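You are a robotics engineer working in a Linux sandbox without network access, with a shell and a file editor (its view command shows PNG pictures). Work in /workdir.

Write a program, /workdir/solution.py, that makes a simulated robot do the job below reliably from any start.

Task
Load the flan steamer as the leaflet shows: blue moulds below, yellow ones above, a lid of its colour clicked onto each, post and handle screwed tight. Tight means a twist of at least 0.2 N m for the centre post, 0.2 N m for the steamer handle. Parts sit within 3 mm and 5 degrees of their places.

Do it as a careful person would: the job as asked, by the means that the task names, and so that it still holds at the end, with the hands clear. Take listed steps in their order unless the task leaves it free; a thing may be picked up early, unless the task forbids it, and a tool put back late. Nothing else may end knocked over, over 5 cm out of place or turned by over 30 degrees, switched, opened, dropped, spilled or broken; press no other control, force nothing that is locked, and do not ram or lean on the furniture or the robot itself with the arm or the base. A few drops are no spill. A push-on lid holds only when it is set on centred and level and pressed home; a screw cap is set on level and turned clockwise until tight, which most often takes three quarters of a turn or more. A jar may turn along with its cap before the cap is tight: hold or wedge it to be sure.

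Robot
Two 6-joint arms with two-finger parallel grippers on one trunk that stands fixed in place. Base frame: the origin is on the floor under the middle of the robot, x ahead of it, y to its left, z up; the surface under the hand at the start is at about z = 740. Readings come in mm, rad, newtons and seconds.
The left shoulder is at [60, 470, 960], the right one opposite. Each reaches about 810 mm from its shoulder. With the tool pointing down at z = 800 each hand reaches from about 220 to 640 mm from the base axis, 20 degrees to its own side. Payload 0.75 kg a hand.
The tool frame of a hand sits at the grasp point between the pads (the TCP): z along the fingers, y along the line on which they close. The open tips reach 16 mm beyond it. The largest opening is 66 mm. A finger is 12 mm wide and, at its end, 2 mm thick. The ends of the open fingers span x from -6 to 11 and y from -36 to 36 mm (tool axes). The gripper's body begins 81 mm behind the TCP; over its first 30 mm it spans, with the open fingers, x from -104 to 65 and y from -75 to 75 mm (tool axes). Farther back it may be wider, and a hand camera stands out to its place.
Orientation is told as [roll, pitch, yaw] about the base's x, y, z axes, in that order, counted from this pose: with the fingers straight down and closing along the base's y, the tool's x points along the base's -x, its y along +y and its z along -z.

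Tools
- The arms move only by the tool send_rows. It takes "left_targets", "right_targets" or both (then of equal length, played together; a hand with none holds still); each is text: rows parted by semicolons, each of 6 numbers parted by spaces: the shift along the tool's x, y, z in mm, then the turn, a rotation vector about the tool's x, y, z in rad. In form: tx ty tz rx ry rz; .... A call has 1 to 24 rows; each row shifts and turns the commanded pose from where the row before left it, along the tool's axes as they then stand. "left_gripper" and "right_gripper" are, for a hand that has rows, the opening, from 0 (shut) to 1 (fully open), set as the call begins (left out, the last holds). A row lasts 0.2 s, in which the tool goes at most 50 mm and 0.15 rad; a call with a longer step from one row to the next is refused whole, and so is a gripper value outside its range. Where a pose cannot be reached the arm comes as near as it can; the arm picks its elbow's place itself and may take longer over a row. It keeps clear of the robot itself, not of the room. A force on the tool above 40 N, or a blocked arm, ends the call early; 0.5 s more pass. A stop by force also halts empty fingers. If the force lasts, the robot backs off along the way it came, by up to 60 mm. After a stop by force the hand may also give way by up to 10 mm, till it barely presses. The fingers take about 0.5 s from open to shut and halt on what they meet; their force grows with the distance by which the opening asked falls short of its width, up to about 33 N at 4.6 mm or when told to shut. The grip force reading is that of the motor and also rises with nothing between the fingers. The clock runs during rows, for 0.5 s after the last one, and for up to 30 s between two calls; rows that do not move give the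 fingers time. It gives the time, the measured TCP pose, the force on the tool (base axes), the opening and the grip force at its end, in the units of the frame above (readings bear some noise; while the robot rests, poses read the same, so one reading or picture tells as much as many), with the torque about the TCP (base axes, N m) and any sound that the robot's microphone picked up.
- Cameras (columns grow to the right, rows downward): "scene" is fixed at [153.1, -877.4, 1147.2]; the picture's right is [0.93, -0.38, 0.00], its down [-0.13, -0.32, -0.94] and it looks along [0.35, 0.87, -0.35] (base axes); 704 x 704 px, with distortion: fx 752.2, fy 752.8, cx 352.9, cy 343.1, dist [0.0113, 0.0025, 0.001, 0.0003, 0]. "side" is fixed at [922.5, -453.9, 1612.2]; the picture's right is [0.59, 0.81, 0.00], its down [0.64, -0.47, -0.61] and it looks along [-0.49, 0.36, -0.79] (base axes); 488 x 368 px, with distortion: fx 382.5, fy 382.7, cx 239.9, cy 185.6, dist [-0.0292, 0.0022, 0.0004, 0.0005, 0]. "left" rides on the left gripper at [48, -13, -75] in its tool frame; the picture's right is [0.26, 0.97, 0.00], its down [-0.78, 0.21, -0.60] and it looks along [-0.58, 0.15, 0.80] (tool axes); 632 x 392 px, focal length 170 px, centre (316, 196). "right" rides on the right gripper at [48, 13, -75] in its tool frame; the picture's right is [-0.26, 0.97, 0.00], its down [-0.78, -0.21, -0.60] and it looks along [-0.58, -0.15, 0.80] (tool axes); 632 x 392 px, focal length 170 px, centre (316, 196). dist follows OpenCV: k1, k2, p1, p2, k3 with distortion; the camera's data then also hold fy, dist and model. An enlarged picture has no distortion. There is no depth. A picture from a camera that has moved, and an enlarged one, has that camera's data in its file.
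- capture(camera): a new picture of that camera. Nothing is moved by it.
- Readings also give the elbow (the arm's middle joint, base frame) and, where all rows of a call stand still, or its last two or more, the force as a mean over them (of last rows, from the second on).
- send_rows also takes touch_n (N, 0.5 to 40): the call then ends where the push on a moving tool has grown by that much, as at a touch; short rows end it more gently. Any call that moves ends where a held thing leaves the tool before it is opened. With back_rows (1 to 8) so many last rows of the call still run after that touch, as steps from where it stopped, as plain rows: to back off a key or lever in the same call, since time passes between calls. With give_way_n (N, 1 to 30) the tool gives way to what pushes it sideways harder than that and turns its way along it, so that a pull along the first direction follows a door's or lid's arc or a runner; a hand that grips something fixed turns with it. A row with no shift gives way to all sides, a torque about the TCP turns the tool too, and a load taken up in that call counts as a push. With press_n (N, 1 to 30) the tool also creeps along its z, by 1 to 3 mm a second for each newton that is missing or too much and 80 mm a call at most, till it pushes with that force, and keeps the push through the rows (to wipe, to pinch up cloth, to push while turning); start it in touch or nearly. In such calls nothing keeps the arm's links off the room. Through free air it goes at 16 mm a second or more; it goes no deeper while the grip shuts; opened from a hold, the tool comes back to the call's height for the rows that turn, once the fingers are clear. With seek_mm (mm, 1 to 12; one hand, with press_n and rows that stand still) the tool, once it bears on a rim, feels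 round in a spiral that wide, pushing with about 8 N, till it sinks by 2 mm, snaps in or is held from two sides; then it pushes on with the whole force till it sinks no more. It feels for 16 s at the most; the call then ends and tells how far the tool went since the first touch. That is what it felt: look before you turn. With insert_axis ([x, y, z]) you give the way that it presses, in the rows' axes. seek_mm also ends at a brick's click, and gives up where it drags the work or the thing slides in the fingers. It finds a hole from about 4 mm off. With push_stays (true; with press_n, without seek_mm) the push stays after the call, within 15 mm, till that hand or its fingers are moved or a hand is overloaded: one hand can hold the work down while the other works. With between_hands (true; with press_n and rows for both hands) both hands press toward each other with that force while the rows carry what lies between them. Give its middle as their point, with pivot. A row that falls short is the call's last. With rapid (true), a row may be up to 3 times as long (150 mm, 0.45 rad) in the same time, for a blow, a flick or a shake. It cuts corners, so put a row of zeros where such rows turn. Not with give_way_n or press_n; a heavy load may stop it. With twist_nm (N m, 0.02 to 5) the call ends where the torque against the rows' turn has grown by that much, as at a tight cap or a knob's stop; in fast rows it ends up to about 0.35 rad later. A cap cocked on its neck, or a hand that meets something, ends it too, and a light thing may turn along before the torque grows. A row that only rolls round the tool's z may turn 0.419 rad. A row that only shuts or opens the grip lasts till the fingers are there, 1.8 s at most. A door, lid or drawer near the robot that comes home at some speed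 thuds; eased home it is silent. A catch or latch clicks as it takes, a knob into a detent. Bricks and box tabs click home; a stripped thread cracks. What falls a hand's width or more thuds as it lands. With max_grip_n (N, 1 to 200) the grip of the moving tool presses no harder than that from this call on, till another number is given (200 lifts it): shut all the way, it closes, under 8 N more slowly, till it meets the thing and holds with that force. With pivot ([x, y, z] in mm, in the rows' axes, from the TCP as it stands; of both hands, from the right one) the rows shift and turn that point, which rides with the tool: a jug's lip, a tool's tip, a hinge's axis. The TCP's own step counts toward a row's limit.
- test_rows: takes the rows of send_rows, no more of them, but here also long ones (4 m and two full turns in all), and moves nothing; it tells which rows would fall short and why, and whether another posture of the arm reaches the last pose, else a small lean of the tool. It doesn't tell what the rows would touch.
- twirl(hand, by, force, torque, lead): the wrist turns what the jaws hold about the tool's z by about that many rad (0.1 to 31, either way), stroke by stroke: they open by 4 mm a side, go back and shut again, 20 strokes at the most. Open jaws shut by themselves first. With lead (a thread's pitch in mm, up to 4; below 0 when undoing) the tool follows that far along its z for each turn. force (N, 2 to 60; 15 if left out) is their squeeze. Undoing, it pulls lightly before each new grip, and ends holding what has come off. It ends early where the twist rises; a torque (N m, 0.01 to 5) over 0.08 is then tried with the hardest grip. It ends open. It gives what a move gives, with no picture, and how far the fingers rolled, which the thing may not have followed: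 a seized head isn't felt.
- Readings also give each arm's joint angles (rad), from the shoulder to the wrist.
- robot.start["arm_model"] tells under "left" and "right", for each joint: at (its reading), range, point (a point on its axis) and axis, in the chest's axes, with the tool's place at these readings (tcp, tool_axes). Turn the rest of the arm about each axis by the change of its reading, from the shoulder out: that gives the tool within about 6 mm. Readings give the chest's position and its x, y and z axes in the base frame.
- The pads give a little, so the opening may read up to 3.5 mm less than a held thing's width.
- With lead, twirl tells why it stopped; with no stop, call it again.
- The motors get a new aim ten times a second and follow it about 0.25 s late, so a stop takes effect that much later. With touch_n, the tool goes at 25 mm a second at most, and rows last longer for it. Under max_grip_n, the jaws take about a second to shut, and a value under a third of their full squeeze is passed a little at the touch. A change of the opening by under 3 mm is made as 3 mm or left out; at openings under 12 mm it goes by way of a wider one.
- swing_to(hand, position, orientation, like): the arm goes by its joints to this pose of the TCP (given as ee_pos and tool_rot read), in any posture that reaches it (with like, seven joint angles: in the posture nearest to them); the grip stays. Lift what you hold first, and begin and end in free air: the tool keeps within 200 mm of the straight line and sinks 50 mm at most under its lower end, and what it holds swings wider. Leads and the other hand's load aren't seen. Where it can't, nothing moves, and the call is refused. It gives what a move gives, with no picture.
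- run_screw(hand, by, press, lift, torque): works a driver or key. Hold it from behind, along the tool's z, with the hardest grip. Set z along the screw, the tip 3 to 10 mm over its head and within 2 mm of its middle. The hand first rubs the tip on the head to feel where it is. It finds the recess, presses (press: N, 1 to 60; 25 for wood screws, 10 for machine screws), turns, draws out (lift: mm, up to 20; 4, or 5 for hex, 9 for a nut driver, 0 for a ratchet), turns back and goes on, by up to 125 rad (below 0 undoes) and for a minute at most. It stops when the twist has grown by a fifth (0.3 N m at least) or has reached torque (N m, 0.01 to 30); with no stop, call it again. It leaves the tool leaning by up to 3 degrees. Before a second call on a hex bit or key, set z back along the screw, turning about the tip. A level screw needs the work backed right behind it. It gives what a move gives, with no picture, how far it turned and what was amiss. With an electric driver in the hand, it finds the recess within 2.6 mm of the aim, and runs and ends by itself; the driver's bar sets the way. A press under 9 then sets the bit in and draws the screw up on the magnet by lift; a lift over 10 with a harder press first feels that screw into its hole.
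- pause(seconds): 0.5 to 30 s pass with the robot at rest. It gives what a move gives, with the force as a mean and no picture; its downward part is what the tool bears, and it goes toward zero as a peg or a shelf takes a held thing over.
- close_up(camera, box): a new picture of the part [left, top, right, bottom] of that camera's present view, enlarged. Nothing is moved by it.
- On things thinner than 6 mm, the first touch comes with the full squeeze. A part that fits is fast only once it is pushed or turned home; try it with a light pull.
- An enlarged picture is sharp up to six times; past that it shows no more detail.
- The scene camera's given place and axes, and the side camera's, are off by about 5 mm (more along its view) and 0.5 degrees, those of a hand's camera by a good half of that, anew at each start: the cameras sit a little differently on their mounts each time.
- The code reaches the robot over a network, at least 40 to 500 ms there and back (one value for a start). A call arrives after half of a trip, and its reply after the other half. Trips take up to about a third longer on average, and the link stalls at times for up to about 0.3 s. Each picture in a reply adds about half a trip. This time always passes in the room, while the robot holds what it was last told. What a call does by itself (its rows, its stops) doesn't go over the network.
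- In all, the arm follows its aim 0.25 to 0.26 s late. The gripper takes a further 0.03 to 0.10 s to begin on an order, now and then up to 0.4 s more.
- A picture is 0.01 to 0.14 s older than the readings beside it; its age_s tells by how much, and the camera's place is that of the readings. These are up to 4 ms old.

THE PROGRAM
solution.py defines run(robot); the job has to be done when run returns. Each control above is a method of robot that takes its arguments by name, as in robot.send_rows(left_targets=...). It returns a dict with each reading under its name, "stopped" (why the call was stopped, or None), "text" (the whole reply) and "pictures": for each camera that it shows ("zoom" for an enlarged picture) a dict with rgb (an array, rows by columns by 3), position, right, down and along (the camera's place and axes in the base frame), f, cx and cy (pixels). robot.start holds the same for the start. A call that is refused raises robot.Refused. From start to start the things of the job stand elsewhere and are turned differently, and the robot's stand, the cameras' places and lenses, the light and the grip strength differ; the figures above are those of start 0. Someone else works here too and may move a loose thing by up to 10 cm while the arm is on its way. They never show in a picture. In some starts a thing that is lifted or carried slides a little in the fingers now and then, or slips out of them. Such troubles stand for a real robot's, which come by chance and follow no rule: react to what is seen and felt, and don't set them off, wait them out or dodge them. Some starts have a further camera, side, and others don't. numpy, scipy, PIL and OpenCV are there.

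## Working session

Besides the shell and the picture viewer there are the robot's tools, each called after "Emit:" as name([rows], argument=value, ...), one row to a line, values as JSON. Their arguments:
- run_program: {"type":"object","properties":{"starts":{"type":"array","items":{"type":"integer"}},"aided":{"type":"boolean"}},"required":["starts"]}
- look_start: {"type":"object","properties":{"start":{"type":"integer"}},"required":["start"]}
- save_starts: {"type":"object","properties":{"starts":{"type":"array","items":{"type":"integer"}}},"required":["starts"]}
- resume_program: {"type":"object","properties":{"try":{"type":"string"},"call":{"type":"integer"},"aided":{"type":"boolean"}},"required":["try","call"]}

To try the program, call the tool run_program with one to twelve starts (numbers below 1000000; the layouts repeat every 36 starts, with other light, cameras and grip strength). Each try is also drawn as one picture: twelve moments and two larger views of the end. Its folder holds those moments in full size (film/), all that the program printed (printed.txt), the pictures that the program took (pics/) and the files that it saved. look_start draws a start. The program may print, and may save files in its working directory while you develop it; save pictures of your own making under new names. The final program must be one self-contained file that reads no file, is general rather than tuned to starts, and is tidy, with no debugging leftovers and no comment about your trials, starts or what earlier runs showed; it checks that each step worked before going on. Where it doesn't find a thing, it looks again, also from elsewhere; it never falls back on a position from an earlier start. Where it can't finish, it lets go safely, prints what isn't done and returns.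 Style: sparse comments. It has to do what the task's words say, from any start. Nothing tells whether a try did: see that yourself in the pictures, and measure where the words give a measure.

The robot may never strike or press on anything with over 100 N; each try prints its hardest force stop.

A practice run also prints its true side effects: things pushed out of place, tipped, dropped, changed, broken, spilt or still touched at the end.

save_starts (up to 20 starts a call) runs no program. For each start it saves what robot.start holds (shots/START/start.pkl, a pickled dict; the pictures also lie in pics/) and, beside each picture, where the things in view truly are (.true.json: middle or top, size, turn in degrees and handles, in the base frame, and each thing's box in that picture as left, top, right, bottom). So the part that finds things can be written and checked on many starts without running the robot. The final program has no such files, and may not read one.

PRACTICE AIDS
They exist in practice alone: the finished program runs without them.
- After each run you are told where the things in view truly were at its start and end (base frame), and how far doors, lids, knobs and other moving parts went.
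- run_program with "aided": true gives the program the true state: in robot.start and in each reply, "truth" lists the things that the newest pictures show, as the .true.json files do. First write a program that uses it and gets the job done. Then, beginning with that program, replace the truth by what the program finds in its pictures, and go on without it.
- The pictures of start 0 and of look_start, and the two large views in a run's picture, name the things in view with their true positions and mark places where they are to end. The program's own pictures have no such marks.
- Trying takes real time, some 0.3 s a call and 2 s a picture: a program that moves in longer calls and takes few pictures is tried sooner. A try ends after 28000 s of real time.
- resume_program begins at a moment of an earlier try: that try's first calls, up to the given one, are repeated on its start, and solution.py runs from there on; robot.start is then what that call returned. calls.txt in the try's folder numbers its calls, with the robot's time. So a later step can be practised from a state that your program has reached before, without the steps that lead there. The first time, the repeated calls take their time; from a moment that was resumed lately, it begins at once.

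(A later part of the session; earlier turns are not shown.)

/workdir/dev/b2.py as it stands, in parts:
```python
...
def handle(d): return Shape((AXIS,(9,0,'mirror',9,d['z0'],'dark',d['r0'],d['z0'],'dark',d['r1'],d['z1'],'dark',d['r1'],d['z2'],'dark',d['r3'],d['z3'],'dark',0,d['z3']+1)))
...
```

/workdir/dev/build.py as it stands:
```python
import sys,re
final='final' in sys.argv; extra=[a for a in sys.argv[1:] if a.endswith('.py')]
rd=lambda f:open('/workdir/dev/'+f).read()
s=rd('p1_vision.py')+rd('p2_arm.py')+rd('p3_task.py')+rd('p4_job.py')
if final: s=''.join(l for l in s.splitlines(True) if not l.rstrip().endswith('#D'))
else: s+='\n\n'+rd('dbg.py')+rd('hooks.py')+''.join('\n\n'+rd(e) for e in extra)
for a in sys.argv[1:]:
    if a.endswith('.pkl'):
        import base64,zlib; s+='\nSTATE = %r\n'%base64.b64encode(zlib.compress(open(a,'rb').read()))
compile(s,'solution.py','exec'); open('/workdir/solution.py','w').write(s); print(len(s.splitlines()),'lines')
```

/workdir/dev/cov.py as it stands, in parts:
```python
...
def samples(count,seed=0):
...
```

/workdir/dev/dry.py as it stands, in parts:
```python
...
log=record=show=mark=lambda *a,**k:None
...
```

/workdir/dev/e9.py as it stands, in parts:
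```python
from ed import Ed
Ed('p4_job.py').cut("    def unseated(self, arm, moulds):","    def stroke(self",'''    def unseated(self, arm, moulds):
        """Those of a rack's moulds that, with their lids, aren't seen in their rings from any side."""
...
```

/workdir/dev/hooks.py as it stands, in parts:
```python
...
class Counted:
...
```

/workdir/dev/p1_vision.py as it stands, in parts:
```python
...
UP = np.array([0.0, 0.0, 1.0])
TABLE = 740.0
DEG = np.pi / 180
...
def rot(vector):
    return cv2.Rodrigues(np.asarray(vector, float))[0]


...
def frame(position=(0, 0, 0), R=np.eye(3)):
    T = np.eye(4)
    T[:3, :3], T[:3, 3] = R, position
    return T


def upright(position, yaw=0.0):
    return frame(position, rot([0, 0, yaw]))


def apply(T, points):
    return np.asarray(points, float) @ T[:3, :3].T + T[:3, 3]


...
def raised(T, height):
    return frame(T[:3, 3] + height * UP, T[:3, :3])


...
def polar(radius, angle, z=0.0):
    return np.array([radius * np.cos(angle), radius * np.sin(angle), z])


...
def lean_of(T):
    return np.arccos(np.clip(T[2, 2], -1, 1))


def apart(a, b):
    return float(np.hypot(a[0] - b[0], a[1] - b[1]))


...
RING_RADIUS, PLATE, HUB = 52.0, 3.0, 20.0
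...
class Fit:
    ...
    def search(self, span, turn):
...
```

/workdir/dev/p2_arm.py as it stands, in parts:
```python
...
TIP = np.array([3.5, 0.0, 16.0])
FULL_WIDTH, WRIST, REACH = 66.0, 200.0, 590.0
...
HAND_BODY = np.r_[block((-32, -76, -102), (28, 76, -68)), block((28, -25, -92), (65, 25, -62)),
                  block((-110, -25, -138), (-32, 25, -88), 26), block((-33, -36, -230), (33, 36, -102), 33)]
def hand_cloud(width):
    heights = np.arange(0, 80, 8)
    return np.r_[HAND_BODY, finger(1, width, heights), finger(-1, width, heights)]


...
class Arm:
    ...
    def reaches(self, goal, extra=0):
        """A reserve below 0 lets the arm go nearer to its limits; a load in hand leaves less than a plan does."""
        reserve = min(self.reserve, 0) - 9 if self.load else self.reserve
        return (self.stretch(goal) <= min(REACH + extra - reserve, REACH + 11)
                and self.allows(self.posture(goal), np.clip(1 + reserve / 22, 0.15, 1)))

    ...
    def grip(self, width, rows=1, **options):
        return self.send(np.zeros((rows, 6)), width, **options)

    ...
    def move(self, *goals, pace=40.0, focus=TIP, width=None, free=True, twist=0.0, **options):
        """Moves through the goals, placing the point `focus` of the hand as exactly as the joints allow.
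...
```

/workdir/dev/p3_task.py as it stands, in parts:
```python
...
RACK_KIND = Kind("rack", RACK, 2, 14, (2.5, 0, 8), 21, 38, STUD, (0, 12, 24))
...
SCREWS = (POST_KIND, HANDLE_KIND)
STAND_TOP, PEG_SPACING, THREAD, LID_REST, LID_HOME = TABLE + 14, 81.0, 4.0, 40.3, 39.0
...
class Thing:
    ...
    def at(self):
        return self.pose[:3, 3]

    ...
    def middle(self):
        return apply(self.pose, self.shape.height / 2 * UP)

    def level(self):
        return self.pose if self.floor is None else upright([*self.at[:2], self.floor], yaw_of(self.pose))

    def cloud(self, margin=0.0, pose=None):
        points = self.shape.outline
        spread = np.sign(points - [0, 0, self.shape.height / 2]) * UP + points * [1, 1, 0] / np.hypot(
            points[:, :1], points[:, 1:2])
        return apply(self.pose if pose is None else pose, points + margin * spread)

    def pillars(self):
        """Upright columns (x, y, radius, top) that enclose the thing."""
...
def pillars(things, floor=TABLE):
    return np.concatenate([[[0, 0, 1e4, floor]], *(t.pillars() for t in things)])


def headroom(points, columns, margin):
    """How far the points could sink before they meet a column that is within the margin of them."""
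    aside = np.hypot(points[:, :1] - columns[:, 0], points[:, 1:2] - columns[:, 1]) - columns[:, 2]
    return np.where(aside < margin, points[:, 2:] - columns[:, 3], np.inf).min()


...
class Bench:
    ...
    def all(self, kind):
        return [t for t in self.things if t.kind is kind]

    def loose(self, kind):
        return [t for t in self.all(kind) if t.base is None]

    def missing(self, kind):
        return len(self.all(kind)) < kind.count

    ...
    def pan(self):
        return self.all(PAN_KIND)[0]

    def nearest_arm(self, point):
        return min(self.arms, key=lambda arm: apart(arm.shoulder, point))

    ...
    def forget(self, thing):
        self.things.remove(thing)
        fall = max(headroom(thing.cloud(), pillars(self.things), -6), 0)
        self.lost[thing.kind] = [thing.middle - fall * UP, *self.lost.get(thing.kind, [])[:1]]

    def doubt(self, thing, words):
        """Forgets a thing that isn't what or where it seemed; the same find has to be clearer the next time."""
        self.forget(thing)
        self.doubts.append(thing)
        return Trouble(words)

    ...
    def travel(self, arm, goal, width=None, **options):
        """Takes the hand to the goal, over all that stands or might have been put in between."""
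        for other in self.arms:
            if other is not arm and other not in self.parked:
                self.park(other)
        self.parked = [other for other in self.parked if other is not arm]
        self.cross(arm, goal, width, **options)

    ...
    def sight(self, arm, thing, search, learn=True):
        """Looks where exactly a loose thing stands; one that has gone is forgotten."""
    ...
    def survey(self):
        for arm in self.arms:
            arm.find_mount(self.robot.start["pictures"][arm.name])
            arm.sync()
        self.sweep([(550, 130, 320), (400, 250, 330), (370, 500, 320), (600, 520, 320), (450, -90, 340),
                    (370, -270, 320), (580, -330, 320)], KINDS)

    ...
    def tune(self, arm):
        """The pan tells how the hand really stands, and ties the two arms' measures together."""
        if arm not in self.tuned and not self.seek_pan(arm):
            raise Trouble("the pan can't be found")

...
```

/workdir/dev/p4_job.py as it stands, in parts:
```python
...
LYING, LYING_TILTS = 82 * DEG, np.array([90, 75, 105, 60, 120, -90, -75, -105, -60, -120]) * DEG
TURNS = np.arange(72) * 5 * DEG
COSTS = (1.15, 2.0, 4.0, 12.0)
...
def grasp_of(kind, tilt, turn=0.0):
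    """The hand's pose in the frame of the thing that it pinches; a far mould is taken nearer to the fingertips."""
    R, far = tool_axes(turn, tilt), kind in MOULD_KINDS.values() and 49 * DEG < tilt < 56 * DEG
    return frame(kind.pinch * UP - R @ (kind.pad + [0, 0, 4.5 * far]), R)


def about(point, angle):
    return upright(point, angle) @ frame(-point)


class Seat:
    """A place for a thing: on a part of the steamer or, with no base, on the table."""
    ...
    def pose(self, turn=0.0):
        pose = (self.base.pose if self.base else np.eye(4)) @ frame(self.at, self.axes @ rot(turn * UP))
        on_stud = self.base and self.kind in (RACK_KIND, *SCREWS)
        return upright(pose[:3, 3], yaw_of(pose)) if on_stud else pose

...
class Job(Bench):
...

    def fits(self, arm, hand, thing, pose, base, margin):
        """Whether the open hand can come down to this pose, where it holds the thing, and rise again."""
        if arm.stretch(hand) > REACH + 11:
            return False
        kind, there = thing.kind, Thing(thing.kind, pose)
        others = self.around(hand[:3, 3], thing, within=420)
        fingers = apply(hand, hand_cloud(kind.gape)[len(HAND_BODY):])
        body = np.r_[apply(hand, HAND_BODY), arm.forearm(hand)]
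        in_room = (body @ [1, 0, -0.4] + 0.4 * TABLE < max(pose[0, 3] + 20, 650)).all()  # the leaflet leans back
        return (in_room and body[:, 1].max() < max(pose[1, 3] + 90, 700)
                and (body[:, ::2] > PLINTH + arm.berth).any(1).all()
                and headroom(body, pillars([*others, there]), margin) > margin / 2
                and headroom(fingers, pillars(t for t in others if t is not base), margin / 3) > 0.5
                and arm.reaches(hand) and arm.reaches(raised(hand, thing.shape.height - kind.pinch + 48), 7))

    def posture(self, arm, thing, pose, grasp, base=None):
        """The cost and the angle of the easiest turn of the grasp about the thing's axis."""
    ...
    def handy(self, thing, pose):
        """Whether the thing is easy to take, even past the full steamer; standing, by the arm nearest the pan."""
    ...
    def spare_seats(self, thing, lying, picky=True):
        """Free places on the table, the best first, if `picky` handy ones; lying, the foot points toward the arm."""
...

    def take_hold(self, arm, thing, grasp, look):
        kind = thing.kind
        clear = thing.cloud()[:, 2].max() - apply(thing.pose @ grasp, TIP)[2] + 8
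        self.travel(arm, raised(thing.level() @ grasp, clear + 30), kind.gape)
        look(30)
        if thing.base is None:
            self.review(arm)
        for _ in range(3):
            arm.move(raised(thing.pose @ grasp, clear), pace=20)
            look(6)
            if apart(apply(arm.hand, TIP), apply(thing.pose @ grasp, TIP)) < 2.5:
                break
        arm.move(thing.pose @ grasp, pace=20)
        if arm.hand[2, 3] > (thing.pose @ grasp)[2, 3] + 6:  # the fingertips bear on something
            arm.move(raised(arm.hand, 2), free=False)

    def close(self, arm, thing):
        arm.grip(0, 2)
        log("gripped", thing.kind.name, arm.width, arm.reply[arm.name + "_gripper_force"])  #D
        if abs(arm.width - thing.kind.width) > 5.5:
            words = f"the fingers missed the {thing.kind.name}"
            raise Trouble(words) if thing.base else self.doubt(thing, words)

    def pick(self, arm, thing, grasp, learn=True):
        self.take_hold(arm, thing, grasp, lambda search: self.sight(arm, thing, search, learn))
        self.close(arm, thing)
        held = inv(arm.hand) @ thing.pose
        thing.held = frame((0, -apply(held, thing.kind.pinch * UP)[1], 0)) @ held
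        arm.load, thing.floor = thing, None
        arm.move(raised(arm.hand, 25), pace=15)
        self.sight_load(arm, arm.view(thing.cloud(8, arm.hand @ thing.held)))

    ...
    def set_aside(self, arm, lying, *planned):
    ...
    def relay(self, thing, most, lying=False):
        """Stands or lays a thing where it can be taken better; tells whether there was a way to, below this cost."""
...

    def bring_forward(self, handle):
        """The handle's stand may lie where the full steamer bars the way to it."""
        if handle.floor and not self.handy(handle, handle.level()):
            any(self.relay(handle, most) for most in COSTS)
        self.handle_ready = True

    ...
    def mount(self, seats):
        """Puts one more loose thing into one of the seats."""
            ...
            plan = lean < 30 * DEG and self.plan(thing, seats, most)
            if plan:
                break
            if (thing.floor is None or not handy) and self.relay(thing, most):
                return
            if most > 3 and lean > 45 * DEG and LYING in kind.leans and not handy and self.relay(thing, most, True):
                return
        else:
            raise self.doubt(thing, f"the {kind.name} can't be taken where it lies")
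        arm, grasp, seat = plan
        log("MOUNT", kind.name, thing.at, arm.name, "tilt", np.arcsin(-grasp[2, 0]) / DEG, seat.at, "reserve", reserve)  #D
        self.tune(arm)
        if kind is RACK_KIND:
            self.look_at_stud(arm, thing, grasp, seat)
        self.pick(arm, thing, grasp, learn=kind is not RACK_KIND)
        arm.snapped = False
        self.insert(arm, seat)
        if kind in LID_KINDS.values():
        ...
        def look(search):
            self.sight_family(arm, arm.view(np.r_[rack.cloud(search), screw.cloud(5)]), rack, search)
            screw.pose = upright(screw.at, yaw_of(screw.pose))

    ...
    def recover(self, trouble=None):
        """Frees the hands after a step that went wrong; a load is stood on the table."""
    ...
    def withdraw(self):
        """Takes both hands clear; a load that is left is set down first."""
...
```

```bash
cd /workdir/dev; cat > e10.py <<'E'
s=open('bak047/p4_job.py').read()
def rep(a,b):
    global s
    assert s.count(a)==1,(s.count(a),a); s=s.replace(a,b)
rep('''TURNS = np.arange(72)''','''HAUL_TILTS = np.r_[LYING_TILTS, np.array([45, 135, 35, -45, -135, -35]) * DEG]
TURNS = np.arange(72)''')
rep('''def about(point, angle):''','''def drawn_up(hand, height):
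    """The hand raised by this height, square to the line on which the fingers close."""
    way = UP - hand[2, 1] * hand[:3, 1]
    return frame(way * height / way[2]) @ hand


def about(point, angle):''')
rep("def fits(self, arm, hand, thing, pose, base, margin):","def fits(self, arm, hand, thing, pose, base, margin, gape=None):")
rep("hand_cloud(kind.gape)[len(HAND_BODY):]","hand_cloud(gape or kind.gape)[len(HAND_BODY):]")
rep('''    def take_hold(self, arm, thing, grasp, look):
        kind = thing.kind
        clear = thing.cloud()[:, 2].max() - apply(thing.pose @ grasp, TIP)[2] + 8
        self.travel(arm, raised(thing.level() @ grasp, clear + 30), kind.gape)
''','''    def take_hold(self, arm, thing, grasp, look, gape=None):
        clear = thing.cloud()[:, 2].max() - apply(thing.pose @ grasp, TIP)[2] + 8
        self.travel(arm, drawn_up(thing.level() @ grasp, clear + 30), gape or thing.kind.gape)
''')
rep('''            arm.move(raised(thing.pose @ grasp, clear), pace=20)
            look(6)
            if apart(apply(arm.hand, TIP), apply(thing.pose @ grasp, TIP)) < 2.5:''','''            arm.move(drawn_up(thing.pose @ grasp, clear), pace=20)
            look(6)
            if apart(apply(arm.hand, TIP), apply(drawn_up(thing.pose @ grasp, clear), TIP)) < 2.5:''')
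rep('''    def pick(self, arm, thing, grasp, learn=True):
        self.take_hold(arm, thing, grasp, lambda search: self.sight(arm, thing, search, learn))''','''    def pick(self, arm, thing, grasp, learn=True, gape=None):
        self.take_hold(arm, thing, grasp, lambda search: self.sight(arm, thing, search, learn), gape)''')
rep('''    def bring_forward(self, handle):
        """The handle's stand may lie where the full steamer bars the way to it."""
        if handle.floor and not self.handy(handle, handle.level()):
            any(self.relay(handle, most) for most in COSTS)
''','''    def haul(self, thing):
        """Lays a fallen thing in the open, held at the very tips of a hand that may lean sideways; tells if it did."""
        kind, gape = thing.kind, min(thing.kind.width + 11, FULL_WIDTH)
        grasps = [grasp_of(kind, tilt, turn) for tilt in HAUL_TILTS for turn in TURNS]
        grasps = sorted((g for g in grasps if (thing.pose @ g)[2, 2] < -0.5), key=lambda g: (thing.pose @ g)[2, 2])
        seats = list(self.spare_seats(thing, True))
        for (depth, margin), grasp, arm in product(((11, 12), (11, 6), (13, 6), (15, 6)), grasps, self.arms):
            grasp = grasp @ frame((0, 0, kind.pad[2] - depth))
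            hand = thing.pose @ grasp
            if self.fits(arm, hand, thing, thing.pose, None, margin, gape) and arm.reaches(drawn_up(hand, 60), 7):
                seat = next((s for s in seats if self.posture(arm, thing, s.pose(), grasp)[1] is not None), None)
                if seat:
                    log("HAUL", kind.name, thing.middle, arm.name, seat.at, "depth", depth, margin, "roll", np.arcsin(hand[2, 1]) / DEG, "z", hand[:3, 2] * 100)  #D
                    self.tune(arm)
                    self.pick(arm, thing, grasp, gape=gape)
                    self.set_aside(arm, True, seat)
                    return True
        return False

    def bring_forward(self, handle):
        """The handle's stand may lie where the full steamer bars the way to it."""
        lying = lean_of(handle.level()) > 45 * DEG
        if not self.handy(handle, handle.level()):
            if not any(self.relay(handle, most, lying) for most in COSTS) and lying:
                self.haul(handle)
''')
rep('''        else:
            raise self.doubt(thing, f"the {kind.name} can't be taken where it lies")''','''        else:
            if lean > 45 * DEG and LYING in kind.leans and self.haul(thing):
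                return
            raise self.doubt(thing, f"the {kind.name} can't be taken where it lies")''')
open('p4_job.py','w').write(s)
E
ls bak047; python e10.py; cat > cov3.py <<'E'
import sys
exec(open('cov.py').read().rsplit("if __name__",1)[0])
from collections import Counter
def chain_test(job,t):
    out=[]; st={}
    def pick(arm,thing,grasp,learn=True,gape=None):
        h=thing.level()@grasp; thing.held,arm.load=inv(grasp),thing; thing.floor=None
        out.append('%s%s(roll %d,d%d)'%('HAUL' if gape else '',arm.name[0],np.arcsin(h[2,1])/DEG,apply(inv(grasp),thing.kind.pinch*UP)[2]+.5))
    def aside(arm,lying,*seats):
        x=arm.load; s=seats[0]; x.pose=s.pose(job.posture(arm,x,s.pose(),inv(x.held))[1]); x.floor=None if lying else TABLE; arm.load=None; out[-1]+='>%s(%d,%d)'%('L' if lying else 'U',*x.at[:2])
    class Done(Exception): pass
    def insert(arm,seat): raise Done
    no=lambda *a,**k:None
    job.pick,job.set_aside,job.insert,job.tune=pick,aside,insert,no
    rack=job.all(RACK_KIND)[-1]
    try:
        for _ in range(6):
            job.mount([Seat(t.kind,rack,(HUB+THREAD)*UP)]); job.left.reserve=job.right.reserve=0
        return 'LOOP',out
    except Done: return 'ok',out
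    except Trouble: return 'FAIL',out
if __name__=='__main__':
  tot=Counter()
  for n,job,t in samples(int(sys.argv[2]),int(sys.argv[1])):
    d=(n,t.kind.name,t.middle[:2].copy(),'az',round(np.arctan2(t.pose[1,2],t.pose[0,2])/DEG),'pan',round(apart(t.middle,job.pan.at)),'sh',round(apart(t.middle,job.nearest_arm(t.middle).shoulder)))
    t0=time.time(); r,out=chain_test(job,t); tot[r+('H' if any('HAUL' in o for o in out) else '')]+=1
    print(*d,r,'%.0fs'%(time.time()-t0),*out,flush=True)
  print(tot)
E
(timeout 500 python cov3.py 0 40 > /tmp/c0.txt &  timeout 500 python cov3.py 1 40 > /tmp/c1.txt; wait); cat /tmp/c0.txt /tmp/c1.txt
```

```text
p1_vision.py
p2_arm.py
p3_task.py
p4_job.py
solution.py
17 handle [549.3 121.7] az -80 pan 117 sh 600 FAIL 6s
0 post [583.8 102.1] az -130 pan 145 sh 640 ok 70s HAULl(roll 14,d11)>L(375,329) l(roll 0,d6)>U(408,299) l(roll 0,d6)
5 post [618.9 161. ] az -167 pan 196 sh 639 ok 66s l(roll 11,d6)>L(375,329) l(roll 0,d6)>U(408,299) l(roll 0,d6)
6 post [545.4 181.3] az -111 pan 146 sh 565 ok 66s l(roll 0,d6)>L(375,329) l(roll 0,d6)>U(408,299) l(roll 0,d6)
0 post [552.7   8.3] az -108 pan 134 sh 675 ok 7s r(roll 1,d6)>U(360,-116) l(roll 0,d6)
0 post [690.  52.] az -102 pan 252 sh 756 FAIL 5s
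17 post [595.5 183.3] az 6 pan 187 sh 607 ok 71s l(roll 5,d6)>L(363,329) l(roll 0,d6)>U(396,370) l(roll 0,d6)
8 handle [617.9 -92.7] az -145 pan 248 sh 673 ok 6s r(roll 0,d6)>U(348,-81) l(roll 0,d6)
18 post [575.4 229.3] az 122 pan 202 sh 569 ok 7s l(roll -2,d6)>U(456,311) l(roll 0,d6)
19 post [560.5 194. ] az 90 pan 137 sh 572 ok 66s l(roll -4,d6)>U(564,263) l(roll 0,d6)
11 handle [596.3 -67.9] az 171 pan 215 sh 670 ok 5s r(roll -11,d6)>U(300,180) l(roll 0,d6)
5 post [685.1  49.5] az -121 pan 247 sh 753 FAIL 5s
2 handle [658.3 116.4] az -94 pan 221 sh 695 FAIL 6s
10 post [395.8  11.3] az -157 pan 174 sh 568 ok 10s r(roll -2,d6)>U(300,-116) l(roll 0,d6)
8 handle [531.9 178.4] az -169 pan 135 sh 555 ok 78s HAULl(roll 28,d11)>L(386,313) l(roll 0,d6)>U(456,311) l(roll 0,d6)
9 handle [705.   76.3] az -104 pan 220 sh 756 FAIL 6s
1 handle [686.4 115. ] az -170 pan 255 sh 720 ok 76s HAULl(roll -30,d13)>L(418,432) l(roll 0,d6)>U(492,501) l(roll 0,d6)
7 handle [590.5 -13. ] az 123 pan 177 sh 700 ok 20s HAULr(roll 33,d11)>L(321,-207) r(roll 0,d6)>U(324,-164) l(roll 0,d6)
16 post [618.8 146. ] az -167 pan 191 sh 646 ok 72s HAULl(roll 11,d11)>L(375,329) l(roll 0,d6)>U(408,299) l(roll 0,d6)
17 post [569.7 193. ] az -52 pan 172 sh 580 ok 72s l(roll 1,d6)>L(351,330) l(roll 0,d6)>U(420,334) l(roll 0,d6)
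7 handle [697.8   5.7] az 51 pan 268 sh 789 FAIL 6s
18 post [598.8 -27.7] az -44 pan 192 sh 697 ok 23s HAULr(roll -28,d11)>L(312,-226) r(roll 1,d6)>U(312,-128) l(roll 0,d6)
7 post [536.6 142. ] az 128 pan 115 sh 579 ok 74s HAULl(roll 31,d13)>L(375,329) l(roll 0,d6)>U(408,299) l(roll 0,d6)
5 handle [573.1 -43.1] az -33 pan 181 sh 667 ok 20s HAULr(roll 22,d11)>L(364,-261) r(roll 0,d6)>U(360,-128) l(roll 0,d6)
0 handle [571.  -21.9] az -68 pan 166 sh 679 ok 23s HAULr(roll 22,d11)>L(308,-230) r(roll 1,d6)>U(312,-128) l(roll 0,d6)
5 post [321.8 252.3] az -49 pan 209 sh 340 ok 62s l(roll 0,d6)>L(255,377) l(roll 0,d6)>U(300,417) l(roll 0,d6)
18 post [566.1 213.1] az 63 pan 183 sh 568 ok 6s l(roll -2,d6)>U(540,227) l(roll 0,d6)
15 handle [ 663.8 -107.4] az 98 pan 292 sh 704 ok 21s HAULr(roll 32,d11)>L(419,-370) r(roll 0,d6)>U(384,-128) l(roll 0,d6)
6 post [659.8  -0.1] az 159 pan 234 sh 762 FAIL 5s
10 handle [552.7  88.6] az 105 pan 145 sh 623 FAIL 8s
3 post [697.5  93.7] az -93 pan 260 sh 740 FAIL 5s
```

```bash
cd /workdir/dev; cat > x15.py <<'E'
LEAST = [0.0]
_fits = Job.fits
def fits(self, arm, hand, thing, pose, base, margin, gape=None):
    return (gape is None or abs(hand[2, 1]) >= LEAST[0]) and _fits(self, arm, hand, thing, pose, base, margin, gape)
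Job.fits = fits
def truth(job, what):
    T = job.robot.capture(camera="side" if "side" in job.robot.start["pictures"] else "scene").get("truth", [])
    log("TRUE", what, *["%s(%.0f %.0f %.0f y%.0f t%.0f)" % (t["name"].split()[-1], *t["centre"], t["yaw"], t["tilt"]) for t in T if "post" in t["name"] or "handle" in t["name"] or "pan" in t["name"]])
def topple(job, thing, rng):
    plan = next(filter(None, (job.plan(thing, [Seat(thing.kind, job.pan, 60 * UP)], most) for most in COSTS)))
    arm, grasp, _ = plan
    job.tune(arm); job.pick(arm, thing, grasp)
    cols = pillars(t for t in job.things if t is not thing)[1:]
    for _ in range(4000):
        a = rng.random() * 6.283
        mid = job.pan.at + polar(rng.uniform(122, 190), rng.uniform(-1.7, 1.7))
        R = rot(polar(LYING, a)); foot = mid - R[:, 2] * [1, 1, 0] * thing.shape.height / 2 + 10 * UP
        if headroom(thing.cloud(0, frame(foot, R)), cols, 4) < 0: continue
        pose = frame(foot + 8 * UP, rot(polar(32 * DEG, a)))
        turn = job.posture(arm, thing, pose, inv(thing.held))[1]
        if turn is not None: break
    goal = pose @ upright((0, 0, 0), turn) @ inv(thing.held)
    job.travel(arm, raised(goal, 45)); arm.move(goal, pace=15)
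    log("DROP", thing.kind.name, mid, a / DEG + 90)
    thing.pose = arm.hand @ thing.held; job.forget(thing); arm.load = None
    arm.grip(60, 4); arm.move(raised(arm.hand, 50), pace=15)
def run(robot):
    job = Job(Counted(robot)); job.survey()
    rng = np.random.default_rng(int(abs(robot.start["left_ee_pos"][0]) * 10))
    for kind in SCREWS:
        try:
            topple(job, job.loose(kind)[0], rng)
        except Exception as e:
            log("TROUBLE topple", e); job.recover(); continue
        hauled = 0
        for attempt in range(5):
            try:
                if job.missing(kind): job.search(kind)
                if job.missing(kind): print(kind.name, "not found"); break
                t = job.loose(kind)[0]
                log("FOUND", kind.name, t.middle, t.pose[:3, 2] * 100); truth(job, "lying")
                if lean_of(t.level()) < 45 * DEG: print(kind.name, "stands"); break
                if not hauled:
                    for LEAST[0] in (rng.choice([0.35, 0.5]), 0.3, 0):
                        if job.haul(t): hauled = 1; break
                    else:
                        print(kind.name, "no haul", t.middle); break
                    log("LAID", t.middle, t.pose[:3, 2] * 100); truth(job, "laid")
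                    print(kind.name, "hauled", LEAST[0], "attempt", attempt)
                if any(job.relay(t, most) for most in COSTS):
                    truth(job, "stood"); print(kind.name, "stood up", t.at.round()); break
                print(kind.name, "no relay"); break
            except Exception as e:
                print("trouble", kind.name, e); log("TROUBLE", e, "" if isinstance(e, Trouble) else __import__("traceback").format_exc())
                try: job.recover(e)
                except Exception as e: print("recover", e)
            for arm in job.arms: arm.reserve = 0
    job.withdraw()
E
sed -i 's/        if TROUBLES\[-6:\].count.*//' /dev/null; python build.py x15.py
```

```text
2088 lines
sed: couldn't edit /dev/null: not a regular file
```

Emit:
run_program(starts=[1,3,5,7,9,11,13,15], aided=true)

```text
start 1: the program ran to its end; ended at 161 s after 121 calls; force stops 0; side effects: none; picture: runs/048_start1/film.png
truly, at the start (base frame, mm): steamer pan middle [440.0, 180.0, 764.0], turned -90.0 degrees; flan rack middle [522.0, 440.0, 750.0], turned -97.0 degrees; flan mould middle [296.0, 280.0, 762.0], turned -69.0 degrees; flan mould middle [356.0, -102.0, 762.0], turned -91.0 degrees; flan mould middle [320.0, 514.0, 762.0], turned -166.0 degrees; flan rack middle [503.0, -54.0, 750.0], turned -1.0 degrees; flan mould middle [328.0, -7.0, 762.0], turned 21.0 degrees; flan mould middle [345.0, 390.0, 762.0], turned -114.0 degrees; flan mould middle [706.0, -203.0, 762.0], turned -104.0 degrees; flan lid middle [330.0, -225.0, 752.0], turned -30.0 degrees; flan lid middle [329.0, 611.0, 752.0], turned 173.0 degrees; flan lid middle [592.0, -264.0, 752.0], turned 166.0 degrees; centre post middle [606.0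, 244.0, 803.0], turned -60.0 degrees; flan lid middle [535.0, 689.0, 752.0], turned -164.0 degrees; flan lid middle [438.0, -209.0, 752.0], turned -23.0 degrees; flan lid middle [711.0, 480.0, 752.0], turned 67.0 degrees
truly, at the end (base frame, mm): steamer pan middle [440.0, 180.0, 764.0], turned -90.0 degrees; flan rack middle [522.0, 440.0, 750.0], turned -97.0 degrees; flan mould middle [296.0, 280.0, 762.0], turned -69.0 degrees; flan mould middle [356.0, -102.0, 762.0], turned -91.0 degrees; flan mould middle [320.0, 514.0, 762.0], turned -166.0 degrees; flan rack middle [503.0, -54.0, 750.0], turned -1.0 degrees; flan mould middle [328.0, -7.0, 762.0], turned 21.0 degrees; flan mould middle [345.0, 390.0, 762.0], turned -114.0 degrees; flan mould middle [706.0, -203.0, 762.0], turned -104.0 degrees; flan lid middle [330.0, -225.0, 752.0], turned -30.0 degrees; flan lid middle [329.0, 611.0, 752.0], turned 173.0 degrees; flan lid middle [592.0, -264.0, 752.0], turned 166.0 degrees; centre post middle [417.0, 551.0, 789.0], turned 178.0 degrees; flan lid middle [535.0, 689.0, 752.0], turned -164.0 degrees; flan lid middle [438.0, -209.0, 752.0], turned -23.0 degrees; flan lid middle [711.0, 480.0, 752.0], turned 67.0 degrees
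post hauled 0.35 attempt 0
post stood up [413. 563. 738.]
handle no haul [518.2 302.  755.4]

start 3: the program ran to its end; ended at 265 s after 131 calls; force stops 0; side effects: none; picture: runs/048_start3/film.png
truly, at the start (base frame, mm): steamer pan middle [440.0, 130.0, 764.0], turned -90.0 degrees; flan rack middle [506.0, 356.0, 750.0], turned 83.0 degrees; flan mould middle [294.0, 252.0, 762.0], turned -81.0 degrees; flan mould middle [405.0, -124.0, 762.0], turned -10.0 degrees; flan mould middle [308.0, 450.0, 762.0], turned -81.0 degrees; flan rack middle [568.0, -124.0, 750.0], turned 3.0 degrees; flan mould middle [302.0, -40.0, 762.0], turned -91.0 degrees; flan mould middle [357.0, 350.0, 762.0], turned -68.0 degrees; flan mould middle [377.0, -259.0, 762.0], turned 71.0 degrees; flan lid middle [641.0, -369.0, 752.0], turned 163.0 degrees; flan lid middle [497.0, 539.0, 752.0], turned 121.0 degrees; flan lid middle [599.0, -267.0, 752.0], turned -89.0 degrees; centre post middle [634.0, 149.0, 803.0], turned -90.0 degrees; flan lid middle [371.0, 546.0, 752.0], turned -64.0 degrees; flan lid middle [490.0, -271.0, 752.0], turned -56.0 degrees; flan lid middle [600.0, 580.0, 752.0], turned 80.0 degrees
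truly, at the end (base frame, mm): steamer pan middle [440.0, 130.0, 764.0], turned -90.0 degrees; flan rack middle [506.0, 356.0, 750.0], turned 83.0 degrees; flan mould middle [294.0, 252.0, 762.0], turned -81.0 degrees; flan mould middle [405.0, -124.0, 762.0], turned -10.0 degrees; flan mould middle [308.0, 450.0, 762.0], turned -81.0 degrees; flan rack middle [568.0, -124.0, 750.0], turned 3.0 degrees; flan mould middle [302.0, -40.0, 762.0], turned -91.0 degrees; flan mould middle [357.0, 350.0, 762.0], turned -68.0 degrees; flan mould middle [377.0, -259.0, 762.0], turned 71.0 degrees; flan lid middle [641.0, -369.0, 752.0], turned 163.0 degrees; flan lid middle [497.0, 539.0, 752.0], turned 121.0 degrees; flan lid middle [599.0, -267.0, 752.0], turned -89.0 degrees; centre post middle [587.0, 191.0, 754.0], turned -167.0 degrees; flan lid middle [371.0, 546.0, 752.0], turned -64.0 degrees; flan lid middle [490.0, -271.0, 752.0], turned -56.0 degrees; flan lid middle [600.0, 580.0, 752.0], turned 80.0 degrees
post no haul [581.5 204.9 754.7]
trouble handle the handle is not where it was
handle hauled 0.5 attempt 1
handle stood up [401. 469. 739.]

start 5: the program ran to its end; ended at 258 s after 176 calls; force stops 0; side effects: none; picture: runs/048_start5/film.png
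truly, at the start (base frame, mm): steamer pan middle [440.0, 80.0, 764.0], turned -90.0 degrees; flan rack middle [566.0, 322.0, 750.0], turned -71.0 degrees; flan mould middle [302.0, 186.0, 762.0], turned -75.0 degrees; flan mould middle [394.0, -145.0, 762.0], turned 177.0 degrees; flan mould middle [687.0, 504.0, 762.0], turned -59.0 degrees; flan rack middle [553.0, -180.0, 750.0], turned -62.0 degrees; flan mould middle [295.0, -63.0, 762.0], turned -79.0 degrees; flan mould middle [358.0, 294.0, 762.0], turned -77.0 degrees; flan mould middle [299.0, -205.0, 762.0], turned -76.0 degrees; flan lid middle [357.0, -398.0, 752.0], turned -82.0 degrees; flan lid middle [499.0, 594.0, 752.0], turned -3.0 degrees; flan lid middle [714.0, -371.0, 752.0], turned -141.0 degrees; centre post middle [597.0, 97.0, 803.0], turned -93.0 degrees; flan lid middle [384.0, 483.0, 752.0], turned -119.0 degrees; flan lid middle [496.0, -389.0, 752.0], turned -56.0 degrees; flan lid middle [327.0, 612.0, 752.0], turned -171.0 degrees
truly, at the end (base frame, mm): steamer pan middle [440.0, 80.0, 764.0], turned -90.0 degrees; flan rack middle [566.0, 322.0, 750.0], turned -71.0 degrees; flan mould middle [302.0, 186.0, 762.0], turned -75.0 degrees; flan mould middle [394.0, -145.0, 762.0], turned 177.0 degrees; flan mould middle [687.0, 504.0, 762.0], turned -59.0 degrees; flan rack middle [553.0, -180.0, 750.0], turned -62.0 degrees; flan mould middle [295.0, -63.0, 762.0], turned -79.0 degrees; flan mould middle [358.0, 294.0, 762.0], turned -77.0 degrees; flan mould middle [299.0, -205.0, 762.0], turned -76.0 degrees; flan lid middle [357.0, -398.0, 752.0], turned -82.0 degrees; flan lid middle [499.0, 594.0, 752.0], turned -3.0 degrees; flan lid middle [714.0, -371.0, 752.0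], turned -141.0 degrees; centre post middle [530.0, 481.0, 789.0], turned 3.0 degrees; flan lid middle [384.0, 483.0, 752.0], turned -119.0 degrees; flan lid middle [496.0, -389.0, 752.0], turned -56.0 degrees; flan lid middle [327.0, 612.0, 752.0], turned -171.0 degrees
trouble post the post slipped out of the fingers
post hauled 0.5 attempt 1
post stood up [531. 478. 740.]
handle hauled 0.5 attempt 0
handle stood up [601. 560. 740.]

start 7: the program ran to its end; ended at 1067 s after 461 calls; force stops 0; side effects: none; picture: runs/048_start7/film.png
truly, at the start (base frame, mm): steamer pan middle [440.0, 80.0, 764.0], turned -90.0 degrees; flan rack middle [544.0, 306.0, 750.0], turned -92.0 degrees; flan mould middle [326.0, 236.0, 762.0], turned -101.0 degrees; flan mould middle [297.0, -156.0, 762.0], turned -21.0 degrees; flan mould middle [393.0, 450.0, 762.0], turned -111.0 degrees; flan rack middle [507.0, -202.0, 750.0], turned -1.0 degrees; flan mould middle [341.0, -70.0, 762.0], turned -90.0 degrees; flan mould middle [308.0, 357.0, 762.0], turned -103.0 degrees; flan mould middle [327.0, -245.0, 762.0], turned -88.0 degrees; flan lid middle [381.0, -391.0, 752.0], turned -87.0 degrees; flan lid middle [471.0, 545.0, 752.0], turned 0.0 degrees; flan lid middle [600.0, -406.0, 752.0], turned 150.0 degrees; centre post middle [591.0, 135.0, 803.0], turned -93.0 degrees; flan lid middle [299.0, 472.0, 752.0], turned -166.0 degrees; flan lid middle [646.0, -231.0, 752.0], turned -91.0 degrees; flan lid middle [735.0, 406.0, 752.0], turned -118.0 degrees
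truly, at the end (base frame, mm): steamer pan middle [440.0, 80.0, 764.0], turned -90.0 degrees; flan rack middle [544.0, 306.0, 750.0], turned -92.0 degrees; flan mould middle [326.0, 236.0, 762.0], turned -101.0 degrees; flan mould middle [297.0, -156.0, 762.0], turned -21.0 degrees; flan mould middle [393.0, 450.0, 762.0], turned -111.0 degrees; flan rack middle [507.0, -202.0, 750.0], turned -1.0 degrees; flan mould middle [341.0, -70.0, 762.0], turned -90.0 degrees; flan mould middle [308.0, 357.0, 762.0], turned -103.0 degrees; flan mould middle [327.0, -245.0, 762.0], turned -88.0 degrees; flan lid middle [381.0, -391.0, 752.0], turned -87.0 degrees; flan lid middle [471.0, 545.0, 752.0], turned 0.0 degrees; flan lid middle [600.0, -406.0, 752.0], turned 150.0 degrees; centre post middle [433.0, 222.0, 754.0], turned 59.0 degrees; flan lid middle [299.0, 472.0, 752.0], turned -166.0 degrees; flan lid middle [646.0, -231.0, 752.0], turned -91.0 degrees; flan lid middle [735.0, 406.0, 752.0], turned -118.0 degrees
post no haul [422.9 212.3 754.5]
trouble handle the handle is not where it was
trouble handle the handle is not where it was
trouble handle the handle is not where it was
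trouble handle the handle is not where it was
trouble handle the handle is not where it was

start 9: the program ran to its end; ended at 208 s after 120 calls; force stops 0; side effects: none; picture: runs/048_start9/film.png
truly, at the start (base frame, mm): steamer pan middle [490.0, 30.0, 764.0], turned -90.0 degrees; flan rack middle [556.0, 279.0, 750.0], turned 112.0 degrees; flan mould middle [347.0, 83.0, 762.0], turned -100.0 degrees; flan mould middle [704.0, -326.0, 762.0], turned -157.0 degrees; flan mould middle [357.0, 395.0, 762.0], turned -179.0 degrees; flan rack middle [544.0, -230.0, 750.0], turned -88.0 degrees; flan mould middle [335.0, -54.0, 762.0], turned -92.0 degrees; flan mould middle [355.0, 200.0, 762.0], turned -73.0 degrees; flan mould middle [387.0, -228.0, 762.0], turned -100.0 degrees; flan lid middle [394.0, -414.0, 752.0], turned -144.0 degrees; flan lid middle [515.0, 494.0, 752.0], turned 106.0 degrees; flan lid middle [685.0, -459.0, 752.0], turned 28.0 degrees; centre post middle [666.0, 100.0, 803.0], turned -95.0 degrees; flan lid middle [413.0, 519.0, 752.0], turned 134.0 degrees; flan lid middle [541.0, -450.0, 752.0], turned 25.0 degrees; flan lid middle [614.0, 463.0, 752.0], turned 161.0 degrees
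truly, at the end (base frame, mm): steamer pan middle [490.0, 30.0, 764.0], turned -90.0 degrees; flan rack middle [556.0, 279.0, 750.0], turned 112.0 degrees; flan mould middle [347.0, 83.0, 762.0], turned -100.0 degrees; flan mould middle [704.0, -326.0, 762.0], turned -157.0 degrees; flan mould middle [357.0, 395.0, 762.0], turned -179.0 degrees; flan rack middle [544.0, -230.0, 750.0], turned -88.0 degrees; flan mould middle [335.0, -54.0, 762.0], turned -92.0 degrees; flan mould middle [355.0, 200.0, 762.0], turned -73.0 degrees; flan mould middle [387.0, -228.0, 762.0], turned -100.0 degrees; flan lid middle [394.0, -414.0, 752.0], turned -144.0 degrees; flan lid middle [515.0, 494.0, 752.0], turned 106.0 degrees; flan lid middle [685.0, -459.0, 752.0], turned 28.0 degrees; centre post middle [344.0, 296.0, 789.0], turned -155.0 degrees; flan lid middle [413.0, 519.0, 752.0], turned 134.0 degrees; flan lid middle [541.0, -450.0, 752.0], turned 25.0 degrees; flan lid middle [614.0, 463.0, 752.0], turned 161.0 degrees
post hauled 0.35 attempt 0
post stood up [338. 286. 740.]
handle no haul [583.4  99.1 755.7]

start 11: the program ran to its end; ended at 208 s after 143 calls; force stops 0; side effects: none; picture: runs/048_start11/film.png
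truly, at the start (base frame, mm): steamer pan middle [440.0, 80.0, 764.0], turned -90.0 degrees; flan rack middle [552.0, 390.0, 750.0], turned -3.0 degrees; flan mould middle [429.0, 242.0, 762.0], turned -72.0 degrees; flan mould middle [338.0, -190.0, 762.0], turned -6.0 degrees; flan mould middle [594.0, 164.0, 762.0], turned 18.0 degrees; flan rack middle [513.0, -186.0, 750.0], turned -3.0 degrees; flan mould middle [334.0, -86.0, 762.0], turned -59.0 degrees; flan mould middle [322.0, 279.0, 762.0], turned -98.0 degrees; flan mould middle [317.0, -419.0, 762.0], turned 70.0 degrees; flan lid middle [463.0, -390.0, 752.0], turned -127.0 degrees; flan lid middle [428.0, 580.0, 752.0], turned -40.0 degrees; flan lid middle [590.0, -346.0, 752.0], turned -17.0 degrees; centre post middle [602.0, 78.0, 803.0], turned -92.0 degrees; flan lid middle [371.0, 464.0, 752.0], turned -170.0 degrees; flan lid middle [338.0, -313.0, 752.0], turned -78.0 degrees; flan lid middle [644.0, 539.0, 752.0], turned 145.0 degrees
truly, at the end (base frame, mm): steamer pan middle [440.0, 80.0, 764.0], turned -90.0 degrees; flan rack middle [552.0, 390.0, 750.0], turned -3.0 degrees; flan mould middle [429.0, 242.0, 762.0], turned -72.0 degrees; flan mould middle [338.0, -190.0, 762.0], turned -6.0 degrees; flan mould middle [598.0, 159.0, 762.0], turned 21.0 degrees; flan rack middle [513.0, -186.0, 750.0], turned -3.0 degrees; flan mould middle [334.0, -86.0, 762.0], turned -59.0 degrees; flan mould middle [322.0, 279.0, 762.0], turned -98.0 degrees; flan mould middle [317.0, -419.0, 762.0], turned 70.0 degrees; flan lid middle [463.0, -390.0, 752.0], turned -127.0 degrees; flan lid middle [428.0, 580.0, 752.0], turned -40.0 degrees; flan lid middle [590.0, -346.0, 752.0], turned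 -17.0 degrees; centre post middle [496.0, -41.0, 755.0], turned 164.0 degrees; flan lid middle [371.0, 464.0, 752.0], turned -170.0 degrees; flan lid middle [338.0, -313.0, 752.0], turned -78.0 degrees; flan lid middle [644.0, 539.0, 752.0], turned 145.0 degrees
post no haul [495.2 -30.5 754.6]
handle hauled 0.35 attempt 0
handle stood up [402. 359. 737.]

start 13: the program ran to its end; ended at 274 s after 173 calls; force stops 0; side effects: none; picture: runs/048_start13/film.png
truly, at the start (base frame, mm): steamer pan middle [440.0, 80.0, 764.0], turned -90.0 degrees; flan rack middle [495.0, 319.0, 750.0], turned -65.0 degrees; flan mould middle [311.0, 236.0, 762.0], turned -97.0 degrees; flan mould middle [447.0, -380.0, 762.0], turned 76.0 degrees; flan mould middle [501.0, 596.0, 762.0], turned 159.0 degrees; flan rack middle [588.0, -193.0, 750.0], turned -89.0 degrees; flan mould middle [348.0, -162.0, 762.0], turned 15.0 degrees; flan mould middle [406.0, 585.0, 762.0], turned 177.0 degrees; flan mould middle [306.0, -262.0, 762.0], turned -82.0 degrees; flan lid middle [349.0, -347.0, 752.0], turned -171.0 degrees; flan lid middle [503.0, 487.0, 752.0], turned -75.0 degrees; flan lid middle [675.0, -391.0, 752.0], turned 115.0 degrees; centre post middle [642.0, 139.0, 803.0], turned -98.0 degrees; flan lid middle [748.0, 470.0, 752.0], turned 172.0 degrees; flan lid middle [442.0, -169.0, 752.0], turned -110.0 degrees; flan lid middle [740.0, 321.0, 752.0], turned -149.0 degrees
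truly, at the end (base frame, mm): steamer pan middle [440.0, 80.0, 764.0], turned -90.0 degrees; flan rack middle [495.0, 319.0, 750.0], turned -65.0 degrees; flan mould middle [311.0, 236.0, 762.0], turned -97.0 degrees; flan mould middle [447.0, -380.0, 762.0], turned 76.0 degrees; flan mould middle [501.0, 596.0, 762.0], turned 159.0 degrees; flan rack middle [588.0, -193.0, 750.0], turned -89.0 degrees; flan mould middle [348.0, -162.0, 762.0], turned 15.0 degrees; flan mould middle [406.0, 585.0, 762.0], turned 177.0 degrees; flan mould middle [306.0, -262.0, 762.0], turned -82.0 degrees; flan lid middle [349.0, -347.0, 752.0], turned -171.0 degrees; flan lid middle [503.0, 487.0, 752.0], turned -75.0 degrees; flan lid middle [675.0, -391.0, 752.0], turned 115.0 degrees; centre post middle [297.0, 383.0, 789.0], turned -22.0 degrees; flan lid middle [748.0, 470.0, 752.0], turned 172.0 degrees; flan lid middle [442.0, -169.0, 752.0], turned -110.0 degrees; flan lid middle [740.0, 321.0, 752.0], turned -149.0 degrees
post hauled 0.35 attempt 0
post stood up [306. 396. 737.]
handle hauled 0.35 attempt 0
handle stood up [302. 598. 740.]

start 15: the program ran to its end; ended at 176 s after 126 calls; force stops 0; side effects: none; picture: runs/048_start15/film.png
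truly, at the start (base frame, mm): steamer pan middle [440.0, 80.0, 764.0], turned -90.0 degrees; flan rack middle [489.0, 362.0, 750.0], turned -79.0 degrees; flan mould middle [295.0, 217.0, 762.0], turned -92.0 degrees; flan mould middle [317.0, -203.0, 762.0], turned 60.0 degrees; flan mould middle [324.0, 406.0, 762.0], turned -23.0 degrees; flan rack middle [501.0, -157.0, 750.0], turned -3.0 degrees; flan mould middle [296.0, -45.0, 762.0], turned -82.0 degrees; flan mould middle [321.0, 300.0, 762.0], turned -3.0 degrees; flan mould middle [307.0, -304.0, 762.0], turned 4.0 degrees; flan lid middle [671.0, -232.0, 752.0], turned -161.0 degrees; flan lid middle [698.0, 359.0, 752.0], turned 174.0 degrees; flan lid middle [646.0, -335.0, 752.0], turned 119.0 degrees; centre post middle [607.0, 91.0, 803.0], turned -103.0 degrees; flan lid middle [409.0, 530.0, 752.0], turned 32.0 degrees; flan lid middle [487.0, -400.0, 752.0], turned 100.0 degrees; flan lid middle [665.0, 526.0, 752.0], turned -89.0 degrees
truly, at the end (base frame, mm): steamer pan middle [440.0, 80.0, 764.0], turned -90.0 degrees; flan rack middle [489.0, 362.0, 750.0], turned -79.0 degrees; flan mould middle [295.0, 217.0, 762.0], turned -92.0 degrees; flan mould middle [317.0, -203.0, 762.0], turned 60.0 degrees; flan mould middle [324.0, 406.0, 762.0], turned -23.0 degrees; flan rack middle [501.0, -157.0, 750.0], turned -3.0 degrees; flan mould middle [296.0, -45.0, 762.0], turned -82.0 degrees; flan mould middle [321.0, 300.0, 762.0], turned -3.0 degrees; flan mould middle [307.0, -304.0, 762.0], turned 4.0 degrees; flan lid middle [671.0, -232.0, 752.0], turned -161.0 degrees; flan lid middle [698.0, 359.0, 752.0], turned 174.0 degrees; flan lid middle [646.0, -335.0, 752.0], turned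 119.0 degrees; centre post middle [307.0, 528.0, 789.0], turned -54.0 degrees; flan lid middle [409.0, 530.0, 752.0], turned 32.0 degrees; flan lid middle [487.0, -400.0, 752.0], turned 100.0 degrees; flan lid middle [665.0, 526.0, 752.0], turned -89.0 degrees
post hauled 0.5 attempt 0
post stood up [307. 525. 740.]
handle no haul [559.6 220.  755. ]
```

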